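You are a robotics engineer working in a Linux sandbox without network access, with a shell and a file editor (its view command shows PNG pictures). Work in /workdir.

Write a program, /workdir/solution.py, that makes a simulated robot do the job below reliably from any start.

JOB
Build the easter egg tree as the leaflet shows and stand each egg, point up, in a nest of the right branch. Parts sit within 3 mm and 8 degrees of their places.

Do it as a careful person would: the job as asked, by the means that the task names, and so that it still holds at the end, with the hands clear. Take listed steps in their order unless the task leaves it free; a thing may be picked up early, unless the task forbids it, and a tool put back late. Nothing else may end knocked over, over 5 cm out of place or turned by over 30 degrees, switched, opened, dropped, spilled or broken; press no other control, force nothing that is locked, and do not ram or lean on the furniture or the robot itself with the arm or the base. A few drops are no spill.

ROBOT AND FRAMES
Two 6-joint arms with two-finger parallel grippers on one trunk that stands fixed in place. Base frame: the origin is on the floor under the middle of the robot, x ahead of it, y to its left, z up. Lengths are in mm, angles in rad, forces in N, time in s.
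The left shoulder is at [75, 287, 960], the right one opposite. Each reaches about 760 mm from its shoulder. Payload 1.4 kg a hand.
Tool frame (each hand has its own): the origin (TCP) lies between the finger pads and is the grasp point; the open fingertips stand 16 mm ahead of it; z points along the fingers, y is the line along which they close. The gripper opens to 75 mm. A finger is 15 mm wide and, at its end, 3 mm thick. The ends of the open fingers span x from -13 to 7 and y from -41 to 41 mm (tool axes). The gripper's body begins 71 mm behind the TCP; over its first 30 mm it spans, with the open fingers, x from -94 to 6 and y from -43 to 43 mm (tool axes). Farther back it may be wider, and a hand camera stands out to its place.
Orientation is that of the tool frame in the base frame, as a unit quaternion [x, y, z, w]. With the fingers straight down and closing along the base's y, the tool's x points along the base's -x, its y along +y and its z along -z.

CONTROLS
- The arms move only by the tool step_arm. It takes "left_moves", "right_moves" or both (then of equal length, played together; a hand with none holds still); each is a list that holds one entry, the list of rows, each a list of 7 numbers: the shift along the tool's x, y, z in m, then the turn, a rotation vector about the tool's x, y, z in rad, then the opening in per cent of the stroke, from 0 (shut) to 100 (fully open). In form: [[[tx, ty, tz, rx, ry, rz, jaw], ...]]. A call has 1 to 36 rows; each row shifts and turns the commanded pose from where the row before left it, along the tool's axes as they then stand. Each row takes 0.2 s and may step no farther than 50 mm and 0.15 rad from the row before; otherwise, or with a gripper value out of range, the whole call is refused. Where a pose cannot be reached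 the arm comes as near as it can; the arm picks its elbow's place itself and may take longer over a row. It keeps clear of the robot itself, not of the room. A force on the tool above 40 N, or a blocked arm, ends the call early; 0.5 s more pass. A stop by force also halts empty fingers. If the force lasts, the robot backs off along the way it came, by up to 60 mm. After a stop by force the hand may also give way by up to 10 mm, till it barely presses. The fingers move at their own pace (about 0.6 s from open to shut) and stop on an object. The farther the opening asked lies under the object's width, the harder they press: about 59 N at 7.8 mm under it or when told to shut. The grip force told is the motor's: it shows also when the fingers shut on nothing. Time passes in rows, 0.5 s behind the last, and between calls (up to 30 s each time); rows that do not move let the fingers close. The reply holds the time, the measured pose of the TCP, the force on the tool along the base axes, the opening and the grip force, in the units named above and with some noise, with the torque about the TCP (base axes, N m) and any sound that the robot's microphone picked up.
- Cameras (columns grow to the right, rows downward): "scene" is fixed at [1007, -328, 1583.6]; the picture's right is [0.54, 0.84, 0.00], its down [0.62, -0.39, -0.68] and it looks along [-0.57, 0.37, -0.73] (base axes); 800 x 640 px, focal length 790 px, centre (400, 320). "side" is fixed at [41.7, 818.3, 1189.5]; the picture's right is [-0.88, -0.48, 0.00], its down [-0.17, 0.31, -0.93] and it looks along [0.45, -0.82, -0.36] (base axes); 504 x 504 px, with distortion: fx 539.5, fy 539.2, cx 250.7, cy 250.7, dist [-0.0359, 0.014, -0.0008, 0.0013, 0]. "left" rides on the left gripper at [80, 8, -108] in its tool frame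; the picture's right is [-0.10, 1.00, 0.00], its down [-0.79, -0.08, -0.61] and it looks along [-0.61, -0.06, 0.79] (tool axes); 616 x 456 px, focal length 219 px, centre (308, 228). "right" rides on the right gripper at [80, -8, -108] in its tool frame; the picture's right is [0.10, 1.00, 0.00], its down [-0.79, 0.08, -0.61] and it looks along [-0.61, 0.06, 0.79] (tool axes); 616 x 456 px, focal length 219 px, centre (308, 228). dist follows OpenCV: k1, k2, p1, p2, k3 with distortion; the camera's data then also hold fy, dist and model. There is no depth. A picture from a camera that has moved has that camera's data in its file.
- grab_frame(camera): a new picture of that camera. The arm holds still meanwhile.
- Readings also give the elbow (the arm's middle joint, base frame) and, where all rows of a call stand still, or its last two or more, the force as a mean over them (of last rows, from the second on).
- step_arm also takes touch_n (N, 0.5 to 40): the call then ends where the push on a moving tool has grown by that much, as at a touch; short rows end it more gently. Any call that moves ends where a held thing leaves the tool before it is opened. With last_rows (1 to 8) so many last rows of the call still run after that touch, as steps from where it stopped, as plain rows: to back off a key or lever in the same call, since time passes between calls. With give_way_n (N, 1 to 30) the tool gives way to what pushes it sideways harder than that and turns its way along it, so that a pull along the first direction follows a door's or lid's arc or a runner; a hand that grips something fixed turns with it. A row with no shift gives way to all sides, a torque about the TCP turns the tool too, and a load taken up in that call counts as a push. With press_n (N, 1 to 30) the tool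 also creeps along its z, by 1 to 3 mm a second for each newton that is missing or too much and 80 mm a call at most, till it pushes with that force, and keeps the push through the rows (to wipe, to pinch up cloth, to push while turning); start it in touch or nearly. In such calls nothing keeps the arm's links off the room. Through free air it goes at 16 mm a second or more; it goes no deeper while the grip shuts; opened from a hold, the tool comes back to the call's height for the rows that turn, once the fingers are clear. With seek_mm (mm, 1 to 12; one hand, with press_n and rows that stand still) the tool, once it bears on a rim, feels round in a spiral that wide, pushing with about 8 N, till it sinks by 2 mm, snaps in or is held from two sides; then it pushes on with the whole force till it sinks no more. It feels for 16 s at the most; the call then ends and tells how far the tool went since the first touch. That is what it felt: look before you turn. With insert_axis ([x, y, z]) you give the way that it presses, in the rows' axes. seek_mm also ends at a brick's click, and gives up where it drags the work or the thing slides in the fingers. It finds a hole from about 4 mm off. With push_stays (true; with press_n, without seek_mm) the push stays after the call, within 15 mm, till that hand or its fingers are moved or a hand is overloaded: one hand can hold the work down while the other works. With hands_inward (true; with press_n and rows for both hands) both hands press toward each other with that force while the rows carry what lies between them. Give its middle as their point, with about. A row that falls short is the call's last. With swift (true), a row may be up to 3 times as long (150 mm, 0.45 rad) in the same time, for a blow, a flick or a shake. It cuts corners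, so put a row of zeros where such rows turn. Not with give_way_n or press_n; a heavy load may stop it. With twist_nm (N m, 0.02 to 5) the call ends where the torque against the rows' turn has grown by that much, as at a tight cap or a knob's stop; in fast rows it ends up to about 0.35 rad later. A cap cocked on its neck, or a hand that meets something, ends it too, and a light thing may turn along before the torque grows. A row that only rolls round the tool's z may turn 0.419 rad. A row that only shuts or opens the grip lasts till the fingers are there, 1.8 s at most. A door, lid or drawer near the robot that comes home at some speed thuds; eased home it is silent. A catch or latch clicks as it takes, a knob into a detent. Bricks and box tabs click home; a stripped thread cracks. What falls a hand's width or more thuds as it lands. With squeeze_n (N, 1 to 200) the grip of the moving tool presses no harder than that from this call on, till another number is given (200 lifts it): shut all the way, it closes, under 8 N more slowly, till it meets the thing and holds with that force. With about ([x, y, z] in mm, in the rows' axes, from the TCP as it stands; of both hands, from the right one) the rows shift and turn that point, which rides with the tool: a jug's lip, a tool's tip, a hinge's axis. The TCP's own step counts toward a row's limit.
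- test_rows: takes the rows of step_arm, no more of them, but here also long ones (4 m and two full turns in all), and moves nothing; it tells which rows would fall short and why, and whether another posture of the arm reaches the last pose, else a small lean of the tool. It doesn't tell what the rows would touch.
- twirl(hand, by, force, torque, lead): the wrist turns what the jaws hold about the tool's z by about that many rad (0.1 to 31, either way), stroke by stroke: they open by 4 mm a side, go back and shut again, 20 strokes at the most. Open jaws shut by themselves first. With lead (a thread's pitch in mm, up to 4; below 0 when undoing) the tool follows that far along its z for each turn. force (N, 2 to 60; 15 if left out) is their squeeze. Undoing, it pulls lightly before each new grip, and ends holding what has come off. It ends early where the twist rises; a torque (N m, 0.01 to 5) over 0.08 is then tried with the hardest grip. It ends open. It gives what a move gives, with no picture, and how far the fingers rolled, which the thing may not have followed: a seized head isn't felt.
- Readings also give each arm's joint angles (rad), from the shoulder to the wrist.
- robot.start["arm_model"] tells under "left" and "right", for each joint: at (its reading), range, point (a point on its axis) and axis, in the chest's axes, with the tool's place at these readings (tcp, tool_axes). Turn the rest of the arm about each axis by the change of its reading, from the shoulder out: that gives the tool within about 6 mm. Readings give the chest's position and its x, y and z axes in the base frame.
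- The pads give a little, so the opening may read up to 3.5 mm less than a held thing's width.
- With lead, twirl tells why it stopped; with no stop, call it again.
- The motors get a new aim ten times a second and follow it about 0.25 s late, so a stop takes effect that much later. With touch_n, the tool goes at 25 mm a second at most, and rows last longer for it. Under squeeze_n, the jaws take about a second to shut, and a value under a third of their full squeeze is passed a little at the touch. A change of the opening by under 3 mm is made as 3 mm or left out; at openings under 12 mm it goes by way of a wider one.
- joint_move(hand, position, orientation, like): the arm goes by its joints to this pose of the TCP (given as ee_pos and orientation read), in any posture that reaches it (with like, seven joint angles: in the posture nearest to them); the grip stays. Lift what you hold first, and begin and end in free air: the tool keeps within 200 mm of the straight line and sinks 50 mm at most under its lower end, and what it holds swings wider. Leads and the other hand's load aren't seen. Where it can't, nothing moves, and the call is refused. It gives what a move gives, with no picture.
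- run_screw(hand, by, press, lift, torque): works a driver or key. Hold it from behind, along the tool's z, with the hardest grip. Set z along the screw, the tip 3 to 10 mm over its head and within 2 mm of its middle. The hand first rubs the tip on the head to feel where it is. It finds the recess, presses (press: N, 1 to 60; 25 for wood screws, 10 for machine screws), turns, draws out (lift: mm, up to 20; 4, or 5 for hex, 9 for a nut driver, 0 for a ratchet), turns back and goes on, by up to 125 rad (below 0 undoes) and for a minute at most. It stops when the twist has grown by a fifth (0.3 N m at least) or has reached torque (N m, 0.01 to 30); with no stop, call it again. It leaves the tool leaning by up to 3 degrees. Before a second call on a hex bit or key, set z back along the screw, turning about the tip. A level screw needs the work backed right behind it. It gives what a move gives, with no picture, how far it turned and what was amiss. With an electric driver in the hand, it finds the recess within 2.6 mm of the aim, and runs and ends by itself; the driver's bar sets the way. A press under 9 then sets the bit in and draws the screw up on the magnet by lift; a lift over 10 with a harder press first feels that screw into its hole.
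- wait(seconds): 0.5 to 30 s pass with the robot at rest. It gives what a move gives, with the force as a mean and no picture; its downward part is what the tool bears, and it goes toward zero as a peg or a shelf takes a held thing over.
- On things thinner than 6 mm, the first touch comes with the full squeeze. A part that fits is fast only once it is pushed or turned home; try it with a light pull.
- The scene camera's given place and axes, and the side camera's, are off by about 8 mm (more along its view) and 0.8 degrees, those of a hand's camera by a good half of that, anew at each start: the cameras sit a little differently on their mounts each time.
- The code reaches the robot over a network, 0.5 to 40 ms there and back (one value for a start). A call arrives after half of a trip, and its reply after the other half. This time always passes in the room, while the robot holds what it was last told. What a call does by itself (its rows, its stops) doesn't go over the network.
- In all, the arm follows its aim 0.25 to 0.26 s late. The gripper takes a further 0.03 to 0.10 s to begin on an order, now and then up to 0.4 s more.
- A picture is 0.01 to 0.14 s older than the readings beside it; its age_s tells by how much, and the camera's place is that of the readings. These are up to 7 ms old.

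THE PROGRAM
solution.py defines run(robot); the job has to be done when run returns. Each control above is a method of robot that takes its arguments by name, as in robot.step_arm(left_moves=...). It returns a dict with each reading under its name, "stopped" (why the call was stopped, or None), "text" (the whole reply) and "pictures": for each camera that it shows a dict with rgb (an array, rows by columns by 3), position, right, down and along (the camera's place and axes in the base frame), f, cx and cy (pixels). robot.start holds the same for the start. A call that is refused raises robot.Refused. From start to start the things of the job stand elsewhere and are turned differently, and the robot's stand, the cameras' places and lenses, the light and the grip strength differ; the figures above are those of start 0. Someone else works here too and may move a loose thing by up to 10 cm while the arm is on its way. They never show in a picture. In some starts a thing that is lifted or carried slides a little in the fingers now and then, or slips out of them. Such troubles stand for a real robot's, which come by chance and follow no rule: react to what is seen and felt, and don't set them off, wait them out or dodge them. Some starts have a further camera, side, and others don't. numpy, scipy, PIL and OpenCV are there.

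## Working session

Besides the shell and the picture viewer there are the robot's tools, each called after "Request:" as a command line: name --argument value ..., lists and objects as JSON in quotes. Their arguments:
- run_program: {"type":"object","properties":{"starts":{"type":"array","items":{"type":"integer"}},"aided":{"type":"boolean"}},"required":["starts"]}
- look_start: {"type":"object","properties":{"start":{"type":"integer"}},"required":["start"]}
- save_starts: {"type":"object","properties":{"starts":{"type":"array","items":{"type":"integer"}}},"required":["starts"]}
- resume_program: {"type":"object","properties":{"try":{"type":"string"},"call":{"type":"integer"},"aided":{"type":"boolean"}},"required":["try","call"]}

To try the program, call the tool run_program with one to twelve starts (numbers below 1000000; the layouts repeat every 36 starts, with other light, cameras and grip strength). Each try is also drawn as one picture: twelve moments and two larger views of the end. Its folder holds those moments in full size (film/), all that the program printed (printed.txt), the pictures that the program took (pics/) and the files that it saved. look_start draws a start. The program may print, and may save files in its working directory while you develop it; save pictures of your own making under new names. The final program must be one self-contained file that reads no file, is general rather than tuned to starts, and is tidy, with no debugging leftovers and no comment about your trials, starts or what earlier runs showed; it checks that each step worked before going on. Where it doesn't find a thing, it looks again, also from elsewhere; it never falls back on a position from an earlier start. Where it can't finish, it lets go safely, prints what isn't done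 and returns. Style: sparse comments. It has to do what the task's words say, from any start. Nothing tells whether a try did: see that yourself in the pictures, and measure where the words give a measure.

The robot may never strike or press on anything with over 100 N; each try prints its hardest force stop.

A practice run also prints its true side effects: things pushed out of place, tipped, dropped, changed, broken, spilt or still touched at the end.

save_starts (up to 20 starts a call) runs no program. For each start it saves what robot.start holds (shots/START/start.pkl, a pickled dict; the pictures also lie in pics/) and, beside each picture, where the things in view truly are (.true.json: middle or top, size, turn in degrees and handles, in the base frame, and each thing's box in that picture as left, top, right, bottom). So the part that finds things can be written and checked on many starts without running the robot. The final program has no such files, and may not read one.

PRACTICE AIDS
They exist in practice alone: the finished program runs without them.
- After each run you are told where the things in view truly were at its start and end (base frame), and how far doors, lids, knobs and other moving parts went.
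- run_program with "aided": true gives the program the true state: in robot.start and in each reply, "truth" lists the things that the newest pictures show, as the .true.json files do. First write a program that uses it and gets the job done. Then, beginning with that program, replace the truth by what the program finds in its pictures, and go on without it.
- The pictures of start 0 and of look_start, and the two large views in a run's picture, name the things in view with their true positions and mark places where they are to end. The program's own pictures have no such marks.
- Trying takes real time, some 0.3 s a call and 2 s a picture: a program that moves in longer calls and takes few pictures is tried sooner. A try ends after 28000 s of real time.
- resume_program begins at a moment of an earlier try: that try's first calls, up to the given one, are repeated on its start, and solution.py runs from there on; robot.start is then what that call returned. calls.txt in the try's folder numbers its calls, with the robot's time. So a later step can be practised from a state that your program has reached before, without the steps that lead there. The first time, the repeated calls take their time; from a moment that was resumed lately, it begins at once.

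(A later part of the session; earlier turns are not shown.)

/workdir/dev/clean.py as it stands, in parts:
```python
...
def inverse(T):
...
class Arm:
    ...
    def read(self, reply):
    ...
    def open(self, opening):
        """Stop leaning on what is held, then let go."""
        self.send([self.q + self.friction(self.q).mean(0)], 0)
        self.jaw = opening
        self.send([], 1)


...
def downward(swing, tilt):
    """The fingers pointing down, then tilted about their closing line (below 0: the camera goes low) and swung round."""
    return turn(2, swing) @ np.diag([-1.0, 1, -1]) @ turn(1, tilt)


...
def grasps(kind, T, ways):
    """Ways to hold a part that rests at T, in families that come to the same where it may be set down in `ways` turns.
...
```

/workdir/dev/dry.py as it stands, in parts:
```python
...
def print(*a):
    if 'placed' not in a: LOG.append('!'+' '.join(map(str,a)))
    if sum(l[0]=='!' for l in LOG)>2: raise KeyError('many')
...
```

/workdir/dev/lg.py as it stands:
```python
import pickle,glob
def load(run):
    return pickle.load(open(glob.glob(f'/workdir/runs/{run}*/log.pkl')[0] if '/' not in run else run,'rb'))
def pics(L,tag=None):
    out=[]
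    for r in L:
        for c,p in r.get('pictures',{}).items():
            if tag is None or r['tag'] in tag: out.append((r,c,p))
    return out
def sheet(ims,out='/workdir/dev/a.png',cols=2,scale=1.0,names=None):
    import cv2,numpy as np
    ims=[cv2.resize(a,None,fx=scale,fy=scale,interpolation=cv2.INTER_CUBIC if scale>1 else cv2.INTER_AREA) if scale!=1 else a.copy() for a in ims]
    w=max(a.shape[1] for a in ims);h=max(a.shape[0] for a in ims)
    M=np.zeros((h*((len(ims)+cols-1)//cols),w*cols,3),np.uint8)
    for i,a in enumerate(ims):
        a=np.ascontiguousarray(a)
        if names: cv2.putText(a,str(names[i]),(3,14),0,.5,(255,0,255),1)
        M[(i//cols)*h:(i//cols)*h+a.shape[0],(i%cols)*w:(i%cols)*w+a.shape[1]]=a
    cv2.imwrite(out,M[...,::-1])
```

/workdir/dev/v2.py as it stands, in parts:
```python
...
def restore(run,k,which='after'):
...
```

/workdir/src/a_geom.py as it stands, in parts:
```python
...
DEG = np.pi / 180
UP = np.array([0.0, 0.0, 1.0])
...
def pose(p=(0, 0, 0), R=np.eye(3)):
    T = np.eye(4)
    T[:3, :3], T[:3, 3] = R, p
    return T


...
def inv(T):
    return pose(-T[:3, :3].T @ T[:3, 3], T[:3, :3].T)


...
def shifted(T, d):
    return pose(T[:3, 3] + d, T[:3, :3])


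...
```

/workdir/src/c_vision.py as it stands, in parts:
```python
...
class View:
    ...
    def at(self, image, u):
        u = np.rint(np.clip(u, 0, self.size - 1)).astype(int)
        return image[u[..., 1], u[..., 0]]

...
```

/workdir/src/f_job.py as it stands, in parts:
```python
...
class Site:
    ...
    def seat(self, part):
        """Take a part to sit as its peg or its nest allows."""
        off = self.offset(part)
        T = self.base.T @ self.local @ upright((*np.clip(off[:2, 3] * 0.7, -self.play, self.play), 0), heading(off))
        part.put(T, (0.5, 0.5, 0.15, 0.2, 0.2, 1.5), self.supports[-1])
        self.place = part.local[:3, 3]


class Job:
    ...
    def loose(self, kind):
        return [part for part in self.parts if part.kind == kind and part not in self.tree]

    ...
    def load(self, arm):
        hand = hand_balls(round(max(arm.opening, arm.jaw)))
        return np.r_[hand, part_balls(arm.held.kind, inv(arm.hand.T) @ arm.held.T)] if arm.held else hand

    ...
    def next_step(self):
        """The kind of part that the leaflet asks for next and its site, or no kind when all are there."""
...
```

```bash
cd /workdir; export OMP_NUM_THREADS=1; cat > dev/b2.py <<'E'
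exec(open('/workdir/dev/v2.py').read())
job,_=restore('016_start174',82)
kind,site=job.next_step();p=job.loose(kind)[0];site.seat(p);job.tree.append(p);job.sites[p]=site;kind,site=job.next_step()
part=job.loose(kind)[0]
def raw(arm,T):
    q=inverse(inv(arm.before)@T@inv(arm.after))-arm.bias[:6];return q-arm.bias[6:12]*load(q)
for arm in job.arms:
  for tilt in (-30,-40,-45,-50,-55,-60):
    for w in (0,1):
      T=site.at(w)@pose((0,0,7),downward(0,tilt*DEG))@pose((0,0,-8))
      if T[1,2]*arm.sign<0: continue
      print(arm.name,tilt,*[raw(arm,shifted(T,UP*u)).round(2) for u in (0,site.depth+10,site.lift)])
fams=grasps(kind,part.T,2)
for f in fams[:13]: print(round(np.arcsin(f[0].T[2,0])/DEG),f[0].T[:3,3],end='; ')
E
python3 dev/b2.py; V=1 python3 dev/dry.py 30 14 2>&1 | cut -c1-700
```

```text
left -30 [-0.37  1.19  0.24  1.55  0.48  1.1 ] [-0.37  1.13  0.24  1.61  0.48  1.1 ] [-0.37  1.11  0.24  1.63  0.48  1.1 ]
left -40 [-0.32  1.09  0.47  1.37  0.65  1.12] [-0.32  1.14  0.24  1.56  0.65  1.12] [-0.32  1.12  0.24  1.58  0.65  1.12]
left -45 [-0.3   1.01  0.67  1.24  0.74  1.12] [-0.3   1.14  0.24  1.52  0.74  1.12] [-0.3   1.12  0.24  1.54  0.74  1.12]
left -50 [-0.27  0.96  0.79  1.13  0.83  1.12] [-0.27  1.01  0.53  1.34  0.83  1.12] [-0.27  1.09  0.33  1.46  0.83  1.12]
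left -55 [-0.25  0.92  0.9   1.04  0.91  1.11] [-0.25  0.94  0.71  1.21  0.91  1.11] [-0.25  0.96  0.62  1.27  0.91  1.11]
left -60 [-0.23  0.9   0.99  0.94  1.    1.1 ] [-0.23  0.9   0.84  1.09  1.    1.1 ] [-0.23  0.91  0.77  1.15  1.    1.1 ]
right -30 [ 0.61  1.2   0.24  1.33 -0.39 -0.82] [ 0.61  1.14  0.24  1.39 -0.39 -0.82] [ 0.61  1.12  0.24  1.41 -0.39 -0.82]
right -40 [ 0.56  1.21  0.24  1.22 -0.55 -0.81] [ 0.56  1.15  0.24  1.29 -0.55 -0.81] [ 0.56  1.13  0.24  1.31 -0.55 -0.81]
right -45 [ 0.54  1.22  0.24  1.16 -0.62 -0.79] [ 0.54  1.16  0.24  1.23 -0.62 -0.8 ] [ 0.54  1.14  0.24  1.25 -0.62 -0.8 ]
right -50 [ 0.52  1.02  0.69  0.86 -0.7  -0.77] [ 0.52  1.17  0.24  1.16 -0.7  -0.77] [ 0.52  1.15  0.24  1.18 -0.7  -0.77]
right -55 [ 0.5   0.94  0.88  0.68 -0.78 -0.74] [ 0.5   0.96  0.69  0.85 -0.78 -0.74] [ 0.5   0.98  0.6   0.92 -0.78 -0.74]
right -60 [ 0.48  0.89  1.03  0.51 -0.85 -0.69] [ 0.48  0.88  0.89  0.65 -0.85 -0.69] [ 0.48  0.89  0.83  0.7  -0.85 -0.69]
-90 [-3.  0.  7.]; -80 [-2.95  0.    7.52]; -70 [-2.82  0.    8.03]; -60 [-12.12   0.    14.  ]; -50 [-10.72   0.    16.  ]; -40 [-9.    0.   17.72]; -30 [-7.    0.   19.12]; -20 [-4.65  0.   19.77]; -10 [-2.19  0.   19.4 ]; 0 [ 0.    0.   18.51]; 10 [ 2.2   0.   19.48]; 20 [ 4.71  0.   19.94]; 30 [ 7.    0.   19.12]; 30: picks 17 sim 579s pics 232 cpu 134s | trunk l c1 t-20 | long l c16* t-35 rough | long l c11 t-30 | trunk r c2 t-40 | middle l c1 t-30 | trunk r c2 t-90 | short l c2 t-50 | bird l c3 t-40 | red r c6* t-20 | red l c2 t-40 | red r c4 t-40 | PAIR | blue r c19* t0 | blue l c15 t-70 | blue r c1 t-30 | PAIR | yellow r c6* t-30 | yellow l c2 t-40 | yellow r c1 t-40
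14: picks 16 sim 541s pics 225 cpu 147s | trunk r c1 t-30 | long l c12* t-35 rough | long l c5 t-50 | trunk r c1 t-30 | middle l c2 t-40 | trunk r c1 t-30 | short r c7 t-50 | bird r c1 t-40 | red r c6* t0 | red l c3 t-40 | red r c3 t-30 | PAIR | blue r c22* t-10 | blue l c19 t-75 | blue r c1 t-30 | PAIR | yellow r c2 t-50 | yellow r c1 t-30
```

```bash
cd /workdir; ls; wc -l src/*.py; cp -r src src_v6 2>/dev/null; ls dev; cat build.sh
```

```text
__pycache__
build.sh
dev
pics
runs
shots
solution.py
src
src_v1
src_v2
src_v3
src_v4
src_v5
start0
    84 src/a_geom.py
   200 src/b_shapes.py
   587 src/c_vision.py
   258 src/d_arm.py
   186 src/e_plan.py
   823 src/f_job.py
  2138 total
a.png
a.txt
a1.py
a2.py
a3.py
a4.py
a5.py
a6.py
a7.py
a8.py
b.png
b.txt
b1.py
b2.py
b_shapes_param.py
base0.py
base1.py
cal.py
clean.py
col.npy
d1.py
d2.py
d3.py
d4.py
d5.py
dry.py
dry.txt
dryall.sh
ed.py
expA.py
fk.py
hooks.py
kin.py
leaf.png
lg.py
list.py
m_scene0.png
m_scene1.png
m_scene2.png
mkres.py
mont.py
px.pkl
res.py
s1.py
s2.py
s3.py
s4.py
s5.py
sh.py
t1.py
t10.py
t10.txt
t11.py
t12.py
t13.py
t14.py
t15.py
t16.py
t16a.txt
t17.py
t18.py
t19.py
t2.py
t20.py
t21.py
t22.py
t23.py
t24.py
t25.py
t3.py
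t30.py
t31.py
t32.py
t33.py
t34.py
t4.py
t40.py
t41.py
t42.py
t43.py
t5.py
t6.py
t7.py
t7.txt
t8.py
t9.py
u1.py
u2.py
u3.py
u4.py
u5.py
u6.py
v0.py
v1.py
v2.py
w1.py
w2.py
w3.py
w4.py
w5.py
w6.py
w7.py
w8.py
w9.py
x1.py
x2.py
x3.py
x4.py
x5.py
x6.py
x7.py
x8.py
x9.py
y1.py
y2.py
z1.py
z2.py
z3.py
z4.py
z5.py
z6.py
#!/bin/bash
cd /workdir
cat src/a_geom.py src/b_shapes.py src/c_vision.py src/d_arm.py src/e_plan.py src/f_job.py > dev/clean.py
if [ "$1" = final ]; then cp dev/clean.py solution.py; else cat dev/clean.py dev/hooks.py $1 > solution.py; fi
python3 -m py_compile solution.py && wc -l dev/clean.py
```

```bash
cd /workdir; cat src/e_plan.py
```

```text
# ---------------------------------------------------------------- planning

CEILING, LEVERS = 1040, np.array([450, 450, 330, 220, 160, 90])
FINGER = np.array([(6.5, 16), (-7, 16), (-26, -11)])


def downward(swing, tilt):
    """The fingers pointing down, then tilted about their closing line (below 0: the camera goes low) and swung round."""
    return turn(2, swing) @ np.diag([-1.0, 1, -1]) @ turn(1, tilt)


def apart(a, b):
    return cdist(a[:, :3], b[:, :3]) - a[:, 3:] - b[:, 3]


class Room:
    """What is in the way: the solids of some things, and some balls."""

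    def __init__(self, things, balls=np.zeros((0, 4))):
        placed = [(thing.T, solid) for thing in things for solid in thing.solids]
        self.bounds = np.array([[*apply(T, solid.centre), solid.radius] for T, solid in placed]).reshape(-1, 4)
        self.planes, self.balls = [solid.planes @ inv(T) for T, solid in placed], balls

    def gap(self, balls, least=25.0):
        near = apart(self.bounds, balls) < least
        for i in np.flatnonzero(near.any(1)):
            some, planes = balls[near[i]], self.planes[i]
            least = min(least, ((some[:, :3] @ planes[:, :3].T + planes[:, 3]).max(1) - some[:, 3]).min())
        return apart(self.balls, balls).min(initial=least)


def fixture(points, parent, stuff='grip'):
    thing = Thing('fixture', np.eye(4), np.ones(6))
    thing.parent, thing.solids = parent, [Solid(points, stuff, UNSEEN)]
    return thing


def part_balls(kind, T):
    return np.c_[apply(T, skin(kind)[0][::2]), np.ones(len(skin(kind)[0][::2]))]


def grasps(kind, T, ways):
    """Ways to hold a part that rests at T, in families that come to the same where it may be set down in `ways` turns.

    A hold gives the tool's pose in the part's axes and the point and width between the pads; a rough one is unfit for pegs.
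    """
    lying, families = lean(T) > 0.8, {}
    swings, tilts = np.arange(0, 360, 360 / max(ways, 24)), range(-90, 36, 10 if ways < 30 else 5)
    if lying:
        swings = np.arctan2(T[2, 1], T[2, 0]) / DEG + np.array([0, 180, -15, 15, 165, 195])
        tilts = [sign * tilt for sign in (-1, 1) for tilt in (35, 42, 48, 55, 62, 75, 90, 105, 120)]

    def hold(point, clear, width, swings=swings, tilts=tilts, rough=False, axes=np.eye(3)):
        """The point between the pads, the height that the fingertips stay above, the width and how the hand may be turned."""
        return point, clear, width, swings, tilts, rough, axes

    if kind in REACH:
        holds = [hold((0, 0, 7), 2.5, 24.6, (0, 180))]
        holds += [hold((x, 0, 9), 2.5, 45.8, (30, 150, 210, 330), (-20, -35, -50), True) for x in (-REACH[kind], REACH[kind])]
    elif kind == 'bird':
        holds = [hold((0, 0, 50.5), 0, 58, (90, 270), rough=True) if lying else hold((0, 0, 37), 27, 14.8, (0, 180))]
    elif kind == 'trunk piece' and lying:
        along = T[:3, :3].T @ turn(2, np.arctan2(T[1, 2], T[0, 2]))
        holds = [hold((0, 0, 21), 6, 27), hold((0, 0, 31), 0, 62, (90, 270), (15, 0, -20, -40), True, along)]
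    else:
        holds = [hold((0, 0, 24), 6, 27) if kind == 'trunk piece' else hold((0, 0, 24.5), 14.5, 42)]
    bottom = apply(T, np.concatenate([solid.points for solid in SHAPES[kind]]))[:, 2].min()
    for point, clear, width, swings, tilts, rough, axes in holds:
        for swing, tilt in product(swings, tilts):
            R, depth = axes @ downward(swing * DEG, tilt * DEG), 3
            for M, spare in ((T[:3, :3] @ R, apply(T, point)[2] - bottom - 2.5), (R, point[2] - clear)):
                if M[2, 2] < -0.45:
                    depth = max(depth, ((-FINGER @ M[2, ::2]).max() + abs(M[2, 1]) * (width / 2 + 12) - spare) / -M[2, 2])
            grasp = SimpleNamespace(T=pose(point - R[:, 2] * min(depth, 14), R), point=point, width=width, rough=rough)
            turns = (swing + 0.01) * ways // 360
            families.setdefault(rounded(upright((0, 0, 0), -turns * 2 * np.pi / ways) @ grasp.T), []).append(grasp)
    return list(families.values())


def rounded(T):
    return (np.rint(T[:3] * [50, 50, 50, 2] + 0.01) + 0.0).tobytes()


def blocked(room, T, eye):
    """Whether something stands between the eye and the fingers at T."""
    return room.gap(np.c_[np.linspace(eye, T[:3, 3], 9)[1:-2], np.full(6, 4)], 0) < 0


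def strain(q):
    """A cost for postures near the ends of the joints' ranges, and for a stretched arm."""
    if q is None:
        return np.inf
    left = np.minimum(q - LOWEST, HIGHEST - q)
    return ((60 * np.maximum(0.2 - left, 0) ** 2 + 250 * np.maximum(-left, 0)).sum()
            + 40 * max(load(q)[1] - 1.45, 0) ** 2 + 120 * max(0.7 - q[2], 0) ** 2)


class Rater:
    """Rates the tool's poses at a place and straight above it, by the arm's posture and the room round the hand."""

    def __init__(self, things, supports, balls):
        self.room, self.floor, self.known = Room([thing for thing in things if thing not in supports], balls), Room(supports), {}

    def __call__(self, arm, T, opening, lift, least=0):
        key = arm, opening, lift, rounded(T)
            self.known[key] = self.rate(arm, T, hand_balls(opening), lift, least)

    def rate(self, arm, T, hand, lift, least):
        postures, cost = [arm.joints(shifted(T, UP * up), 0, 0.035 - least / 300) for up in (0, lift)], 0
        if postures[0] is None or postures[1] is None:
            return np.inf
        for q in (*postures, np.mean(postures, 0)):
            balls = arm.balls(q, hand)
            gap = min(self.room.gap(balls, 14), self.floor.gap(balls[balls[:, 3] > 5], 14))
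            sunk = -self.floor.gap(balls, 0)
            if gap < least or sunk > 1 - least / 2:
                return np.inf
            cost = max(cost, strain(q) + ((14 - gap) / 4) ** 2 + 6 * max(3 - gap, 0) + 15 * sunk + q[4] ** 2 / 2)
        over = arm.joints(shifted(T, UP * (lift + 40)))
        roofed = over is not None and self.room.gap(arm.balls(over, hand), 8) < 8
        return cost + 5 * roofed + 3 * blocked(self.room, T, (T @ arm.mount)[:3, 3]) + (T[2, 0] + 0.2) ** 2 * 2 + max(q[0] * arm.sign, 0)


def route(arm, goal, room, hand, effort):
    """Joint angles, one a row, that take the arm to the goal well clear of the room but for both ends; or None."""
    rng, ends = np.random.default_rng(0), [(balls, room.gap(balls)) for balls in (arm.balls(q, hand) for q in (arm.q, goal))]
    front = np.flatnonzero(hand[:, 3] < 2)

    def free(q):
        balls = arm.balls(q, hand)
        margin = min([20] + [gap - 1 + 0.15 * max(np.linalg.norm((balls - end)[front], axis=1).max() - 35, 0) for end, gap in ends])
        return balls[0, 2] < CEILING and room.gap(balls, margin) >= margin

    def between(a, b, step):
        return np.linspace(a, b, int(np.linalg.norm(arm.balls(a, hand) - arm.balls(b, hand), axis=1).max() / step) + 2)[1:]

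    def grow(tree, aim):
        """Lengthen the tree's nearest path toward the aim as far as it is free."""
        path = min(tree, key=lambda path: np.linalg.norm((path[-1] - aim) * LEVERS))
        way = list(takewhile(free, between(path[-1], aim, 8)))
        if way:
            tree.append(path + way[-1:])
        return way and way[-1]

    trees, aim = ([[arm.q]], [[goal]]), goal
    for turn_no in range(effort):
        near, far = trees[turn_no % 2], trees[1 - turn_no % 2]
        reached = [] if aim is None else grow(near, aim)
        if len(reached) and np.array_equal(grow(far, reached), reached):
            break
        if rng.random() < 0.6:
            step = rng.normal(size=3) * rng.choice([10, 40]) + UP * rng.choice([20, 70])
            aim = arm.joints(shifted(arm.tool(far[rng.integers(len(far))][-1]), step))
        else:
            aim = np.clip(rng.dirichlet([1, 1, 1]) @ [arm.q, goal, arm.home] + rng.normal(size=6) * 0.3, LOWEST, HIGHEST)
    else:
        return None
    corners = trees[0][-1] + trees[1][-1][::-1]
    marks, q, rows = [q for a, b in zip(corners, corners[1:]) for q in between(a, b, 30)], arm.q, []
    while marks:
        k = next((k for k in range(len(marks) - 1, 0, -1) if all(map(free, between(q, marks[k], 8)[::-1]))), 0)
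        spent = 0
        for q in between(q, marks[k], 4):
            spent += 4 / np.clip(1.6 * room.gap(arm.balls(q, hand)), 8, 40)
            if spent >= 0.9:
                rows, spent = rows + [q], 0
        marks, rows = marks[k + 1:], rows + [q]
    return rows


def vantages(arm, target, worth):
    """Postures with the target in the camera's view, the best first: near, and with a line of sight of high worth."""
    found = []
    for bearing, out, up, aside, tilt in product(range(0, 360, 30), (70, 120, 180, 260), (40, 90, 150), (0, -35, 35, -70, 70), (0, -20, -40)):
        T = pose(target + turn(2, bearing * DEG) @ (-out, 0, up), downward((bearing + aside) * DEG, tilt * DEG))
        camera = T @ arm.mount
        x, y, z = apply(inv(camera), target)
        if abs(x) < 0.95 * z and -0.7 * z < y < 0.45 * z and T[2, 3] < 1030:
            q, ray = arm.joints(T), target - camera[:3, 3]
            if strain(q) < 1:
                found.append(((worth(unit(ray)) if worth else 1) * 200 / max(np.linalg.norm(ray), 190) - 0.06 * np.linalg.norm(q - arm.q), q))
    return [q for _, q in sorted(found, key=lambda pair: -pair[0])]
```

```bash
cd /workdir; sed -n 1,420p src/f_job.py
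```

```text
# ---------------------------------------------------------------- the job

STACK = ['trunk piece', 'long branch', 'trunk piece', 'middle branch', 'trunk piece', 'short branch', 'bird']
PARTS = ['foot', *REACH, *EGGS, *EGGS, 'trunk piece', 'trunk piece', 'trunk piece', 'bird']
SYMMETRY = {'trunk piece': 4, 'bird': 1, **dict.fromkeys(REACH, 2)}
HOVER, SLACK = 32, 10


def middle(part):
    return apply(part.T, skin(part.kind)[0].mean(0))


class Site:
    """Where a part is to sit: a pose on a base, which the part enters from `depth` above, in any of `ways` turns."""

    def __init__(self, base, local, depth, ways, supports):
        self.base, self.local, self.depth, self.ways, self.supports = base, local, depth, ways, supports
        self.lift, self.play = (depth + 14, 1.5) if base.kind in REACH else (depth + 22, 0.8)

    def level(self, way=0, up=0):
        return self.base.levelled() @ self.local @ upright(UP * up, way * 2 * np.pi / self.ways)

    def at(self, way=0, up=0):
        """The part's pose: plumb, but where the site is while the tree leans."""
        return shifted(self.level(way, up), ((self.base.T - self.base.levelled()) @ self.local)[:3, 3])

    def offset(self, part):
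        return inv(self.base.T @ self.local) @ part.T

    def near(self, part):
        centre = skin(part.kind)[0].mean(0)
        return np.linalg.norm(apply(self.offset(part), centre) - centre) < 22

    def holds(self, part, lenience=1.0):
        """A part is straight once it is down on its peg; an egg either stands on its flat end or lies well over."""
        off = self.offset(part)
        return (np.linalg.norm(apply(off, UP * 20) - UP * 20) < 5 * lenience and lean(off) < 11 * DEG
                and abs(wrap(heading(off), 2 * np.pi / self.ways)) < 7 * DEG * lenience)

    def seat(self, part):
        """Take a part to sit as its peg or its nest allows."""
        off = self.offset(part)
        T = self.base.T @ self.local @ upright((*np.clip(off[:2, 3] * 0.7, -self.play, self.play), 0), heading(off))
        part.put(T, (0.5, 0.5, 0.15, 0.2, 0.2, 1.5), self.supports[-1])
        self.place = part.local[:3, 3]


class Job:
    def __init__(self, robot):
        self.robot, self.arms = robot, [Arm(robot, 'left'), Arm(robot, 'right')]
        self.arms[0].mate, self.arms[1].mate = self.arms[::-1]
        self.board = Thing('board', upright((450, 0, BOARD_LEVEL)), (0.1, 0.1, 0.01, 0.001, 0.001, 0.01))
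        self.furnish()
        self.overseer = Body(camera(robot.start['pictures']['scene']), (10, 10, 10, 1, 1, 1))
        self.parts, self.tree, self.sites, self.rings, self.leads, self.views, self.seen = [], [], {}, [], [], [], {}
        self.steadier = self.latest = None

    def furnish(self):
        """The table, the leaflet's stand behind the board, the robot's own platform and the layer that loose parts lie in."""
        self.table = fixture(box((-230, 600), (-900, 900), (-60, -12)), self.board)
        self.apron = fixture(box((-185, 185), (-410, 410), (-14, -12)), self.board, 'table')
        self.leaflet = fixture(slab([(195, -12), (330, 255), (600, 255), (600, -12)], 450), self.board)
        self.platform = fixture(box((-300, 188), (-418, 418), (808, 884)), None)
        self.layer = fixture(box((-230, 200), (-550, 550), (0, 58)), self.board)

    @property
    def things(self):
        return [self.board, self.apron, self.platform] + self.parts + [thing for arm in self.arms for thing in (arm.hand, arm.forearm)]

    @property
    def free_arms(self):
        return [arm for arm in self.arms if arm is not self.steadier]

    @property
    def stack(self):
        """The parts that are threaded on the foot's peg and on each other, from the bottom up."""
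        return [part for part in self.tree[2:] if part.kind not in EGGS]

    def holder(self):
        return next((arm for arm in self.arms if arm.held), None)

    def loose(self, kind):
        return [part for part in self.parts if part.kind == kind and part not in self.tree]

    def missing(self):
        return list((Counter(PARTS) - Counter(part.kind for part in self.parts)).elements())

    def forget(self, part):
        """Give up a part's place as known; it is the first where the part will be sought."""
        self.parts.remove(part)
        self.tree = [other for other in self.tree if other is not part]
        self.leads.append(part)
        part.put(part.T if part.parent in self.tree else shifted(part.T, UP * (BOARD_LEVEL + 20 - middle(part)[2])), np.ones(6))
        for arm in self.arms:
            arm.held = None if arm.held is part else arm.held

    # Looking

    def sight(self, arms, unsteady):
        """Take pictures and keep those whose camera can be fitted to the steady things. Returns their arms."""
        steady = [self.board, self.apron] + [part for part in self.parts if part not in unsteady + [arm.held for arm in self.arms]]
        self.views, self.seen = [], {}
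        for arm, view in [(arm, arm.snap()) for arm in arms]:
            arm.tone = view.balance(self.things, arm.tone)
            if view.locate(self.things, steady) > -0.25:
                arm.allow()
                self.views.append(view)
            else:
                arm.predict()
        return [arm for arm in arms if arm.eye in [view.eye for view in self.views]]

    def settle(self):
        """With every branch in balance and no hand on it, the tree stands straight."""
        if not self.steadier and all(len(self.nests([kind], self.tree)) == len(self.nests([kind], self.parts)) != 1 for kind in REACH):
            for part in self.stack:
                part.straighten(0.25)

    def look(self, arms):
        """Fit the cameras, the hands and the parts to new pictures. Returns the share of each outline that is borne out."""
        tipping = self.stack if len(self.stack) == len(STACK) else []
        arms = self.sight(arms, riders(self.parts, tipping[0]) if tipping else [])
        if not arms:
            return Counter()
        for part in self.parts:
            tips, turns = 0.8 * (part in tipping), 0.3 * (part.kind not in EGGS and part not in self.tree[:2])
            part.loosen((0.2, 0.2, 0, tips, tips, turns))
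            if part in self.tree[2:]:
                site = self.sites[part]
                part.tether(site.place, (0.6 * site.play, 0.6 * site.play, 0.2 + 0.6 * tips))
        self.settle()
        self.board.loosen((0.3, 0.3, 0, 0, 0, 0.03))
        wanted = [self.board] + self.parts + [arm.hand for arm in arms]
        self.seen = refine(self.views, self.things, [arm.eye for arm in arms] + wanted, (7, 4, 2.5, 1.5), wanted)
        for branch in tipping[1::2]:
            if self.seen[branch][0] > 40 and self.seen[branch][1] < 0.6:
                fit_tipping(self.views, self.things, branch)
                self.seen = refine(self.views, self.things, riders(self.parts, tipping[0]), (4, 2.5, 1.5), self.parts)
        for arm in arms:
            arm.learn()
        return Counter({thing: share for thing, (_, share) in self.seen.items()})

    def spots(self):
        """Points on the board and on the table round it where a part may rest."""
        cells = np.mgrid[-200:201:4, -560:561:4].reshape(2, -1).T
        spots = apply(self.board.T, np.c_[cells, np.where((abs(cells) < (150, 370)).all(1), 0, -12)])
        return spots[spots[:, 0] > 205]

    def seats(self, kind):
        """The sites on the tree where a lost part of this kind may have come to rest."""
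        due, site = self.next_step() if self.tree else (None, None)
        return self.nests(REACH, self.parts) if kind in EGGS else [site] * (kind == due)

    def footing(self, part):
        return apply(inv(self.board.T), part.T[:3, 3]) * (1, 1, 0)

    def ringed(self, egg):
        return any(np.linalg.norm(ring - self.footing(egg)) < 20 for ring in self.rings)

    def add(self, part):
        for site in self.seats(part.kind):
            if site.near(part):
                part.put(part.T, (2, 2, 2, 5, 5, 10), site.supports[-1])
        self.parts.append(part)
        if part.kind in EGGS and lean(part.T) < 0.5 and len(self.stack) < len(STACK) and not self.ringed(part):
            self.rings.append(self.footing(part))
        if part.kind == 'foot':
            part.put(upright(part.T[:3, 3], heading(self.board.T)), (3, 3, 0.1, 0.1, 0.1, 0.1))
            self.tree = [part, Thing('peg', part.T, (0.3, 0.3, 0.1, 0.1, 0.1, 1.5), part)]
            self.parts.append(self.tree[1])
        refine(self.views, self.things, [view.eye for view in self.views] + self.parts, (5, 3, 1.5))
        if part.kind == 'trunk piece':
            fit_spin(self.views, self.things, part)

    def search(self, trust=0.85):
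        """Seek the missing parts in the newest pictures, the plainest first. What is seen but not trusted becomes a lead."""
        while self.views and self.missing():
            fits = [find(self.views, self.things, kind, self.spots(), [site.at() for site in self.seats(kind)])
                    for kind in dict.fromkeys(self.missing())]
            fits, count = sorted(filter(None, fits), key=lambda fit: -fit.trust), len(self.parts)
            for fit in fits:
                if fit.trust > max(trust, fits[0].trust - 0.3) and Room(self.parts[count:]).gap(part_balls(fit.thing.kind, fit.T)) > -6:
                    self.add(fit.thing)
            if len(self.parts) == count:
                self.leads += [fit.thing for fit in fits if all(np.linalg.norm(middle(lead) - middle(fit.thing)) > 30 for lead in self.leads)]
                break
        self.leads = [lead for lead in self.leads if lead.kind in self.missing()]

    def review(self, trust=0.85):
        """Give up the parts that the newest pictures do not bear out, and seek them there."""
        fixed = self.tree[:2] + self.stack[:len(STACK) - 1] + [arm.held for arm in self.arms] + self.tree[-1:] * bool(self.steadier)
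        for part, (count, share) in self.seen.items():
            if part in self.parts and part not in fixed:
                if part.kind in EGGS and part.parent and count > 25 and share < 0.7:
                    share = self.check_egg(part)
                blurred = count > 35 and share < (0.3 if part.kind == 'bird' else 0.4) and not part.parent
                if blurred or share < 0.6 and likeness(self.views, self.things, part).wrong > 0.4:
                    self.forget(part)
        self.search(trust)

    def check_egg(self, egg):
        """See whether an egg stands upright; one that has toppled counts as loose. Returns the share borne out."""
        if egg.parent:
            seats = [site.base.T @ site.local for site in self.nests([egg.parent.kind], [])]
            share = fit_tilt(self.views, self.things, egg, min(seats, key=lambda T: np.linalg.norm((T - egg.T)[:3, 3]))).share
        else:
            share = fit_lying(self.views, self.things, egg).share
        self.seen[egg] = self.seen[egg][0], share
        if egg in self.tree and self.sites[egg].holds(egg):
            self.sites[egg].seat(egg)
        elif egg in self.tree:
            self.tree.remove(egg)
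        return share

    def overlook(self):
        """A picture of the whole table, with its camera fitted to the things."""
        view = View(self.robot.grab_frame(camera='scene')['pictures']['scene'], self.overseer)
        self.overseer.loosen((10, 10, 10, 1, 1, 1))
        tone = view.balance(self.things)
        view.locate(self.things, [self.board, self.apron] + self.parts)
        view.balance(self.things, tone)
        self.views, self.seen = [view], {}

    def anchor(self, arm, view):
        """Fit a camera, and its hand, while only the board is known: pixels of neither board nor table do not count."""
        arm.eye.loosen((15, 15, 0, 0, 0, 2))
        arm.tone = view.balance(self.things)
        view.verdict *= view.odds.argmax(0) < 2
        merit = view.locate(self.things, [self.board, self.apron], np.inf, (0, 1, 2, 0.3) * 4)
        arm.tone = view.balance(self.things, arm.tone)
        refine([view], self.things, [arm.hand], (16, 10, 5, 2), [arm.hand])
        return merit

    def survey(self):
        self.board.local = find_board(View(self.robot.start['pictures']['scene'], self.overseer), BOARD_LEVEL)
        for arm in self.arms:
            arm.follow([arm.home])
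        self.views = [arm.snap() for arm in self.arms]
        told = np.array([arm.eye.T[:3, 3] for arm in self.arms])
        for arm, view in zip(self.arms, self.views):
            self.anchor(arm, view)
        # Lay the scene where both cameras are nearest to their readings.
        seen = np.array([arm.eye.T[:3, 3] for arm in self.arms])
        yaw = np.angle(complex(*(told[0] - told[1])[:2]) / complex(*(seen[0] - seen[1])[:2]))
        shift = upright(told.mean(0) * (1, 1, 0), yaw) @ pose(-seen.mean(0) * (1, 1, 0))
        for body in [self.board, self.overseer] + [arm.eye for arm in self.arms]:
            body.local = shift @ body.local
        self.search()
        for arm in self.arms:
            arm.eye.loosen((2, 2, 2, 0.3, 0.3, 0.3))
            arm.learn()
        for body in [self.board] + self.parts:
            body.loosen((1.5, 1.5, 0, 0, 0, 0) * np.array(body.parent is None))
        for y in (225, -250):
            self.examine(apply(self.board.T, (0, y, 20)), lambda ray: abs(ray[1]) + 0.2)

    def examine(self, target, worth, trust=0.85):
        """Look at a place from near by, with the arm on its side if it can, and seek the missing parts there."""
        for arm in sorted(self.free_arms, key=lambda arm: np.linalg.norm(arm.foot[:3, 3] - target)):
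            if self.watch(arm, target, worth):
                self.look([arm])
                return self.review(trust)

    def study(self, egg):
        """Look at an egg that is not upright with both cameras: to one, its blunt end may pass for its point."""
        arms = [arm for arm in self.free_arms if self.watch(arm, middle(egg), lambda ray: 1.1 - abs(ray @ egg.T[:3, 2]))]
        egg.loosen((2, 2, 0, 0, 0, 5))
        self.look(arms)
        if self.views:
            self.check_egg(egg)
        self.review()

    def seek(self, kinds):
        """Follow the leads, and look at one place after another until no part of these kinds is missing."""
        tour, followed = list(product((0, 1), [(0, -280), (0, 0), (0, 280), (-120, -120), (-120, 120), (0, -440), (0, 440)])), []
        overlooked = False
        while tour:
            repeats = [sum(np.linalg.norm(middle(lead) - place) < 40 for place in followed) for lead in self.leads]
            if min(repeats, default=3) < 3:
                lead = self.leads.pop(np.argmin(repeats))
                across = lead.T[:3, 1] if lead.kind == 'bird' else turn(2, min(repeats) * 2.1) @ (0.3, 0, -1)
                followed.append(middle(lead))
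                self.examine(middle(lead), lambda ray: abs(ray @ across) ** 2, 0.8 - 0.13 * min(repeats))
            elif set(kinds) & set(self.missing()):
                if len(tour) % 4 == 2 and not overlooked:
                    overlooked = True
                    self.overlook()
                    self.search(np.inf)
                    continue
                (axis, (x, y)), overlooked = tour.pop(0), False
                self.examine(apply(self.board.T, (x, y, 20)), lambda ray: abs(ray[axis]) + 0.2)
            else:
                break
        self.leads = []

    # Moving

    def load(self, arm):
        hand = hand_balls(round(max(arm.opening, arm.jaw)))
        return np.r_[hand, part_balls(arm.held.kind, inv(arm.hand.T) @ arm.held.T)] if arm.held else hand

    def obstacles(self, but):
        return [self.board, self.table, self.leaflet, self.platform] + [part for part in self.parts if part is not but]

    def room(self, arm, more=np.zeros((0, 4))):
        """What is in the arm's way: while a part is missing, that is the whole layer that it may lie in."""
        other = arm.mate
        balls = np.r_[other.balls(other.q, self.load(other)), more] + (0, 0, 0, 12)
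        return Room(self.obstacles(arm.held) + [self.layer] * bool(self.missing()), balls)

    def way(self, arm, goal):
        """A free way to a posture; the other arm is parked if it bars it."""
        if goal is None:
            raise Mishap(f'the {arm.name} arm cannot reach')
        other, hand = arm.mate, self.load(arm)
        barred = apart(self.room(arm).balls, arm.balls(goal, hand)).min() < 15
        way = None if barred else route(arm, goal, self.room(arm), hand, 200)
        if way is None and other is self.steadier:
            way = route(arm, goal, self.room(arm), hand, 1000)
        if way is None and abs(other.q - other.park).max() > 0.1:
            self.relieve()
            aside = route(other, other.park, self.room(other), self.load(other), 1500)
            if aside:
                other.follow(aside)
        way = way or route(arm, goal, self.room(arm), hand, 1500)
        if way is None:
            raise Mishap(f'no free way for the {arm.name} arm')
        return way

    def travel(self, arm, T):
        """Take the tool to T; where the arm is unsure of its place, look before the last stretch."""
        way = self.way(arm, arm.joints(T, 0, SPARE))
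        far = [i for i, q in enumerate(way) if np.linalg.norm((arm.tool(q) - T)[:3, 3]) > 55]
        if far and arm.unsure(way[-1]) > 3:
            arm.follow(way[:far[-1] + 1])
            self.look([arm])
            way = self.way(arm, arm.joints(T, 0, SPARE))
        arm.follow(way)
        if arm.adrift:
            arm.restart()

    def watch(self, arm, target, worth=None, keep_off=np.zeros((0, 4))):
        """Bring the arm's camera to a place with a clear view of the target."""
        room, hand, other, tries = self.room(arm, keep_off), self.load(arm), arm.mate, 0
        points = target + np.array(box((-12, 12), (-12, 12), (-10, 14)))
        for q in vantages(arm, target, worth):
            if room.gap(arm.balls(q, hand)) < 22:
                continue
            fingers = Thing('hand', arm.tool(q), np.ones(6))
            fingers.solids, eye = arm.hand.solids, (fingers.T @ arm.mount)[:3, 3]
            depth = cast(self.parts + [self.platform, other.hand, fingers], eye, unit(points - eye))[0]
            if (depth < np.linalg.norm(points - eye, axis=1) - 45).sum() > 1:
                continue
            way, tries = route(arm, q, self.room(arm), hand, 150), tries + 1
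            if way:
                arm.follow(way)
            if way or tries == 4:
                return bool(way)
        return False

    # Choosing holds

    def best_move(self, kind, start, site, arms, ways, picking, placing):
        """The easiest hold that takes a part from the pose `start` to the site, in one of so many turns, and its pose there."""
        best, goals = SimpleNamespace(cost=np.inf), [site.at(way) for way in range(0, site.ways, site.ways // ways)]
        for arm, family in product(arms, grasps(kind, start, ways)):
            if family[0].rough and site.base.kind in PEGS:
                continue
            tools = [goal @ family[0].T for goal in goals]
            costs = [placing(arm, tool, family[0].width + SLACK, site.lift) for tool in tools]
            for (gape, extra), grasp in product(((18, 0), (10, 9)), family):
                cost, opening = min(costs) + extra + 3 * grasp.rough, min(grasp.width + gape, STROKE)
                if cost < best.cost and (cost := cost + picking(arm, start @ grasp.T, opening, HOVER)) < best.cost:
                    best = SimpleNamespace(cost=cost, arm=arm, grasp=grasp, opening=opening, site=site,
                                           end=tools[np.argmin(costs)] @ inv(grasp.T))
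        return best

    def nests(self, branches, eggs):
        """The nests of these branches that hold none of these eggs."""
        sites = [Site(branch, pose((side * REACH[branch.kind], 0, NEST_FLOOR)), NEST_TOP - NEST_FLOOR, 72, [branch])
                 for branch in self.tree if branch.kind in branches for side in (-1, 1)]
        return [site for site in sites if not any(site.near(egg) for egg in eggs if egg.kind in EGGS)]

    def stands(self, part, lying, near):
        """Free places to put a part down and take a new hold, the nearest first."""
        rest, yaws = np.eye(4), (0, 90) if part.kind in REACH else range(0, 360, 45) if part.kind == 'bird' else (0,)
        if lying:
            rest, yaws = upright((0, 0, 0), -np.arctan2(part.T[1, 2], part.T[0, 2])) @ pose(R=part.T[:3, :3]), range(0, 360, 45)
            points = apply(rest, skin(part.kind)[0])
            rest = shifted(rest, -np.r_[points.mean(0)[:2], points[:, 2].min()])
        places = [(p, 0) for p in product((-120, -75, -30, 40, 105), range(-330, 331, 55), [0])
                  if np.linalg.norm(apply(self.board.T, p) - self.tree[0].T[:3, 3]) > 165 * (len(self.stack) > 1)]
        places += [(p, 8) for p in self.rings] * (part.kind in EGGS and not lying)
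        room, found = Room([thing for thing in self.parts if thing is not part]), []
        for (p, depth), yaw in product(sorted(places, key=lambda p: np.linalg.norm(apply(self.board.T, p[0]) - near) - 99 * p[1]), yaws):
            local = upright(p, yaw * DEG) @ rest
            points = part_balls(part.kind, local)[:, :3]
            ringed = not depth and self.rings and cdist(self.rings, points).min() < 35
            if (abs(points[:, :2]) < (145, 365)).all() and not ringed and room.gap(part_balls(part.kind, self.board.T @ local)) > 14:
                ways = 1 if lying or part.kind == 'bird' else 2 if part.kind in REACH else 24
                found.append(Site(self.board, local, depth, ways, []))
        return found

    def rater(self, part, supports):
        balls = [arm.balls(arm.q, self.load(arm)) + (0, 0, 0, 15) for arm in self.arms if arm is self.steadier]
        return Rater(self.obstacles(part), [self.board, self.table, *supports], np.reshape(balls, (-1, 4)))

    def plan(self, part, site, finishers):
        """The next move of a part toward its site, where one of these arms is to put it: straight there, or to a better hold."""
        @cache
        def rater(*supports):
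            return self.rater(part, supports)

        def move(start, supports, goal):
            for ways in sorted({min(goal.ways, 24), goal.ways}):
                best = self.best_move(part.kind, start, goal, finishers if goal is site else self.free_arms, ways,
                                      rater(*supports), rater(*goal.supports))
                if best.cost < 6:
                    break
```

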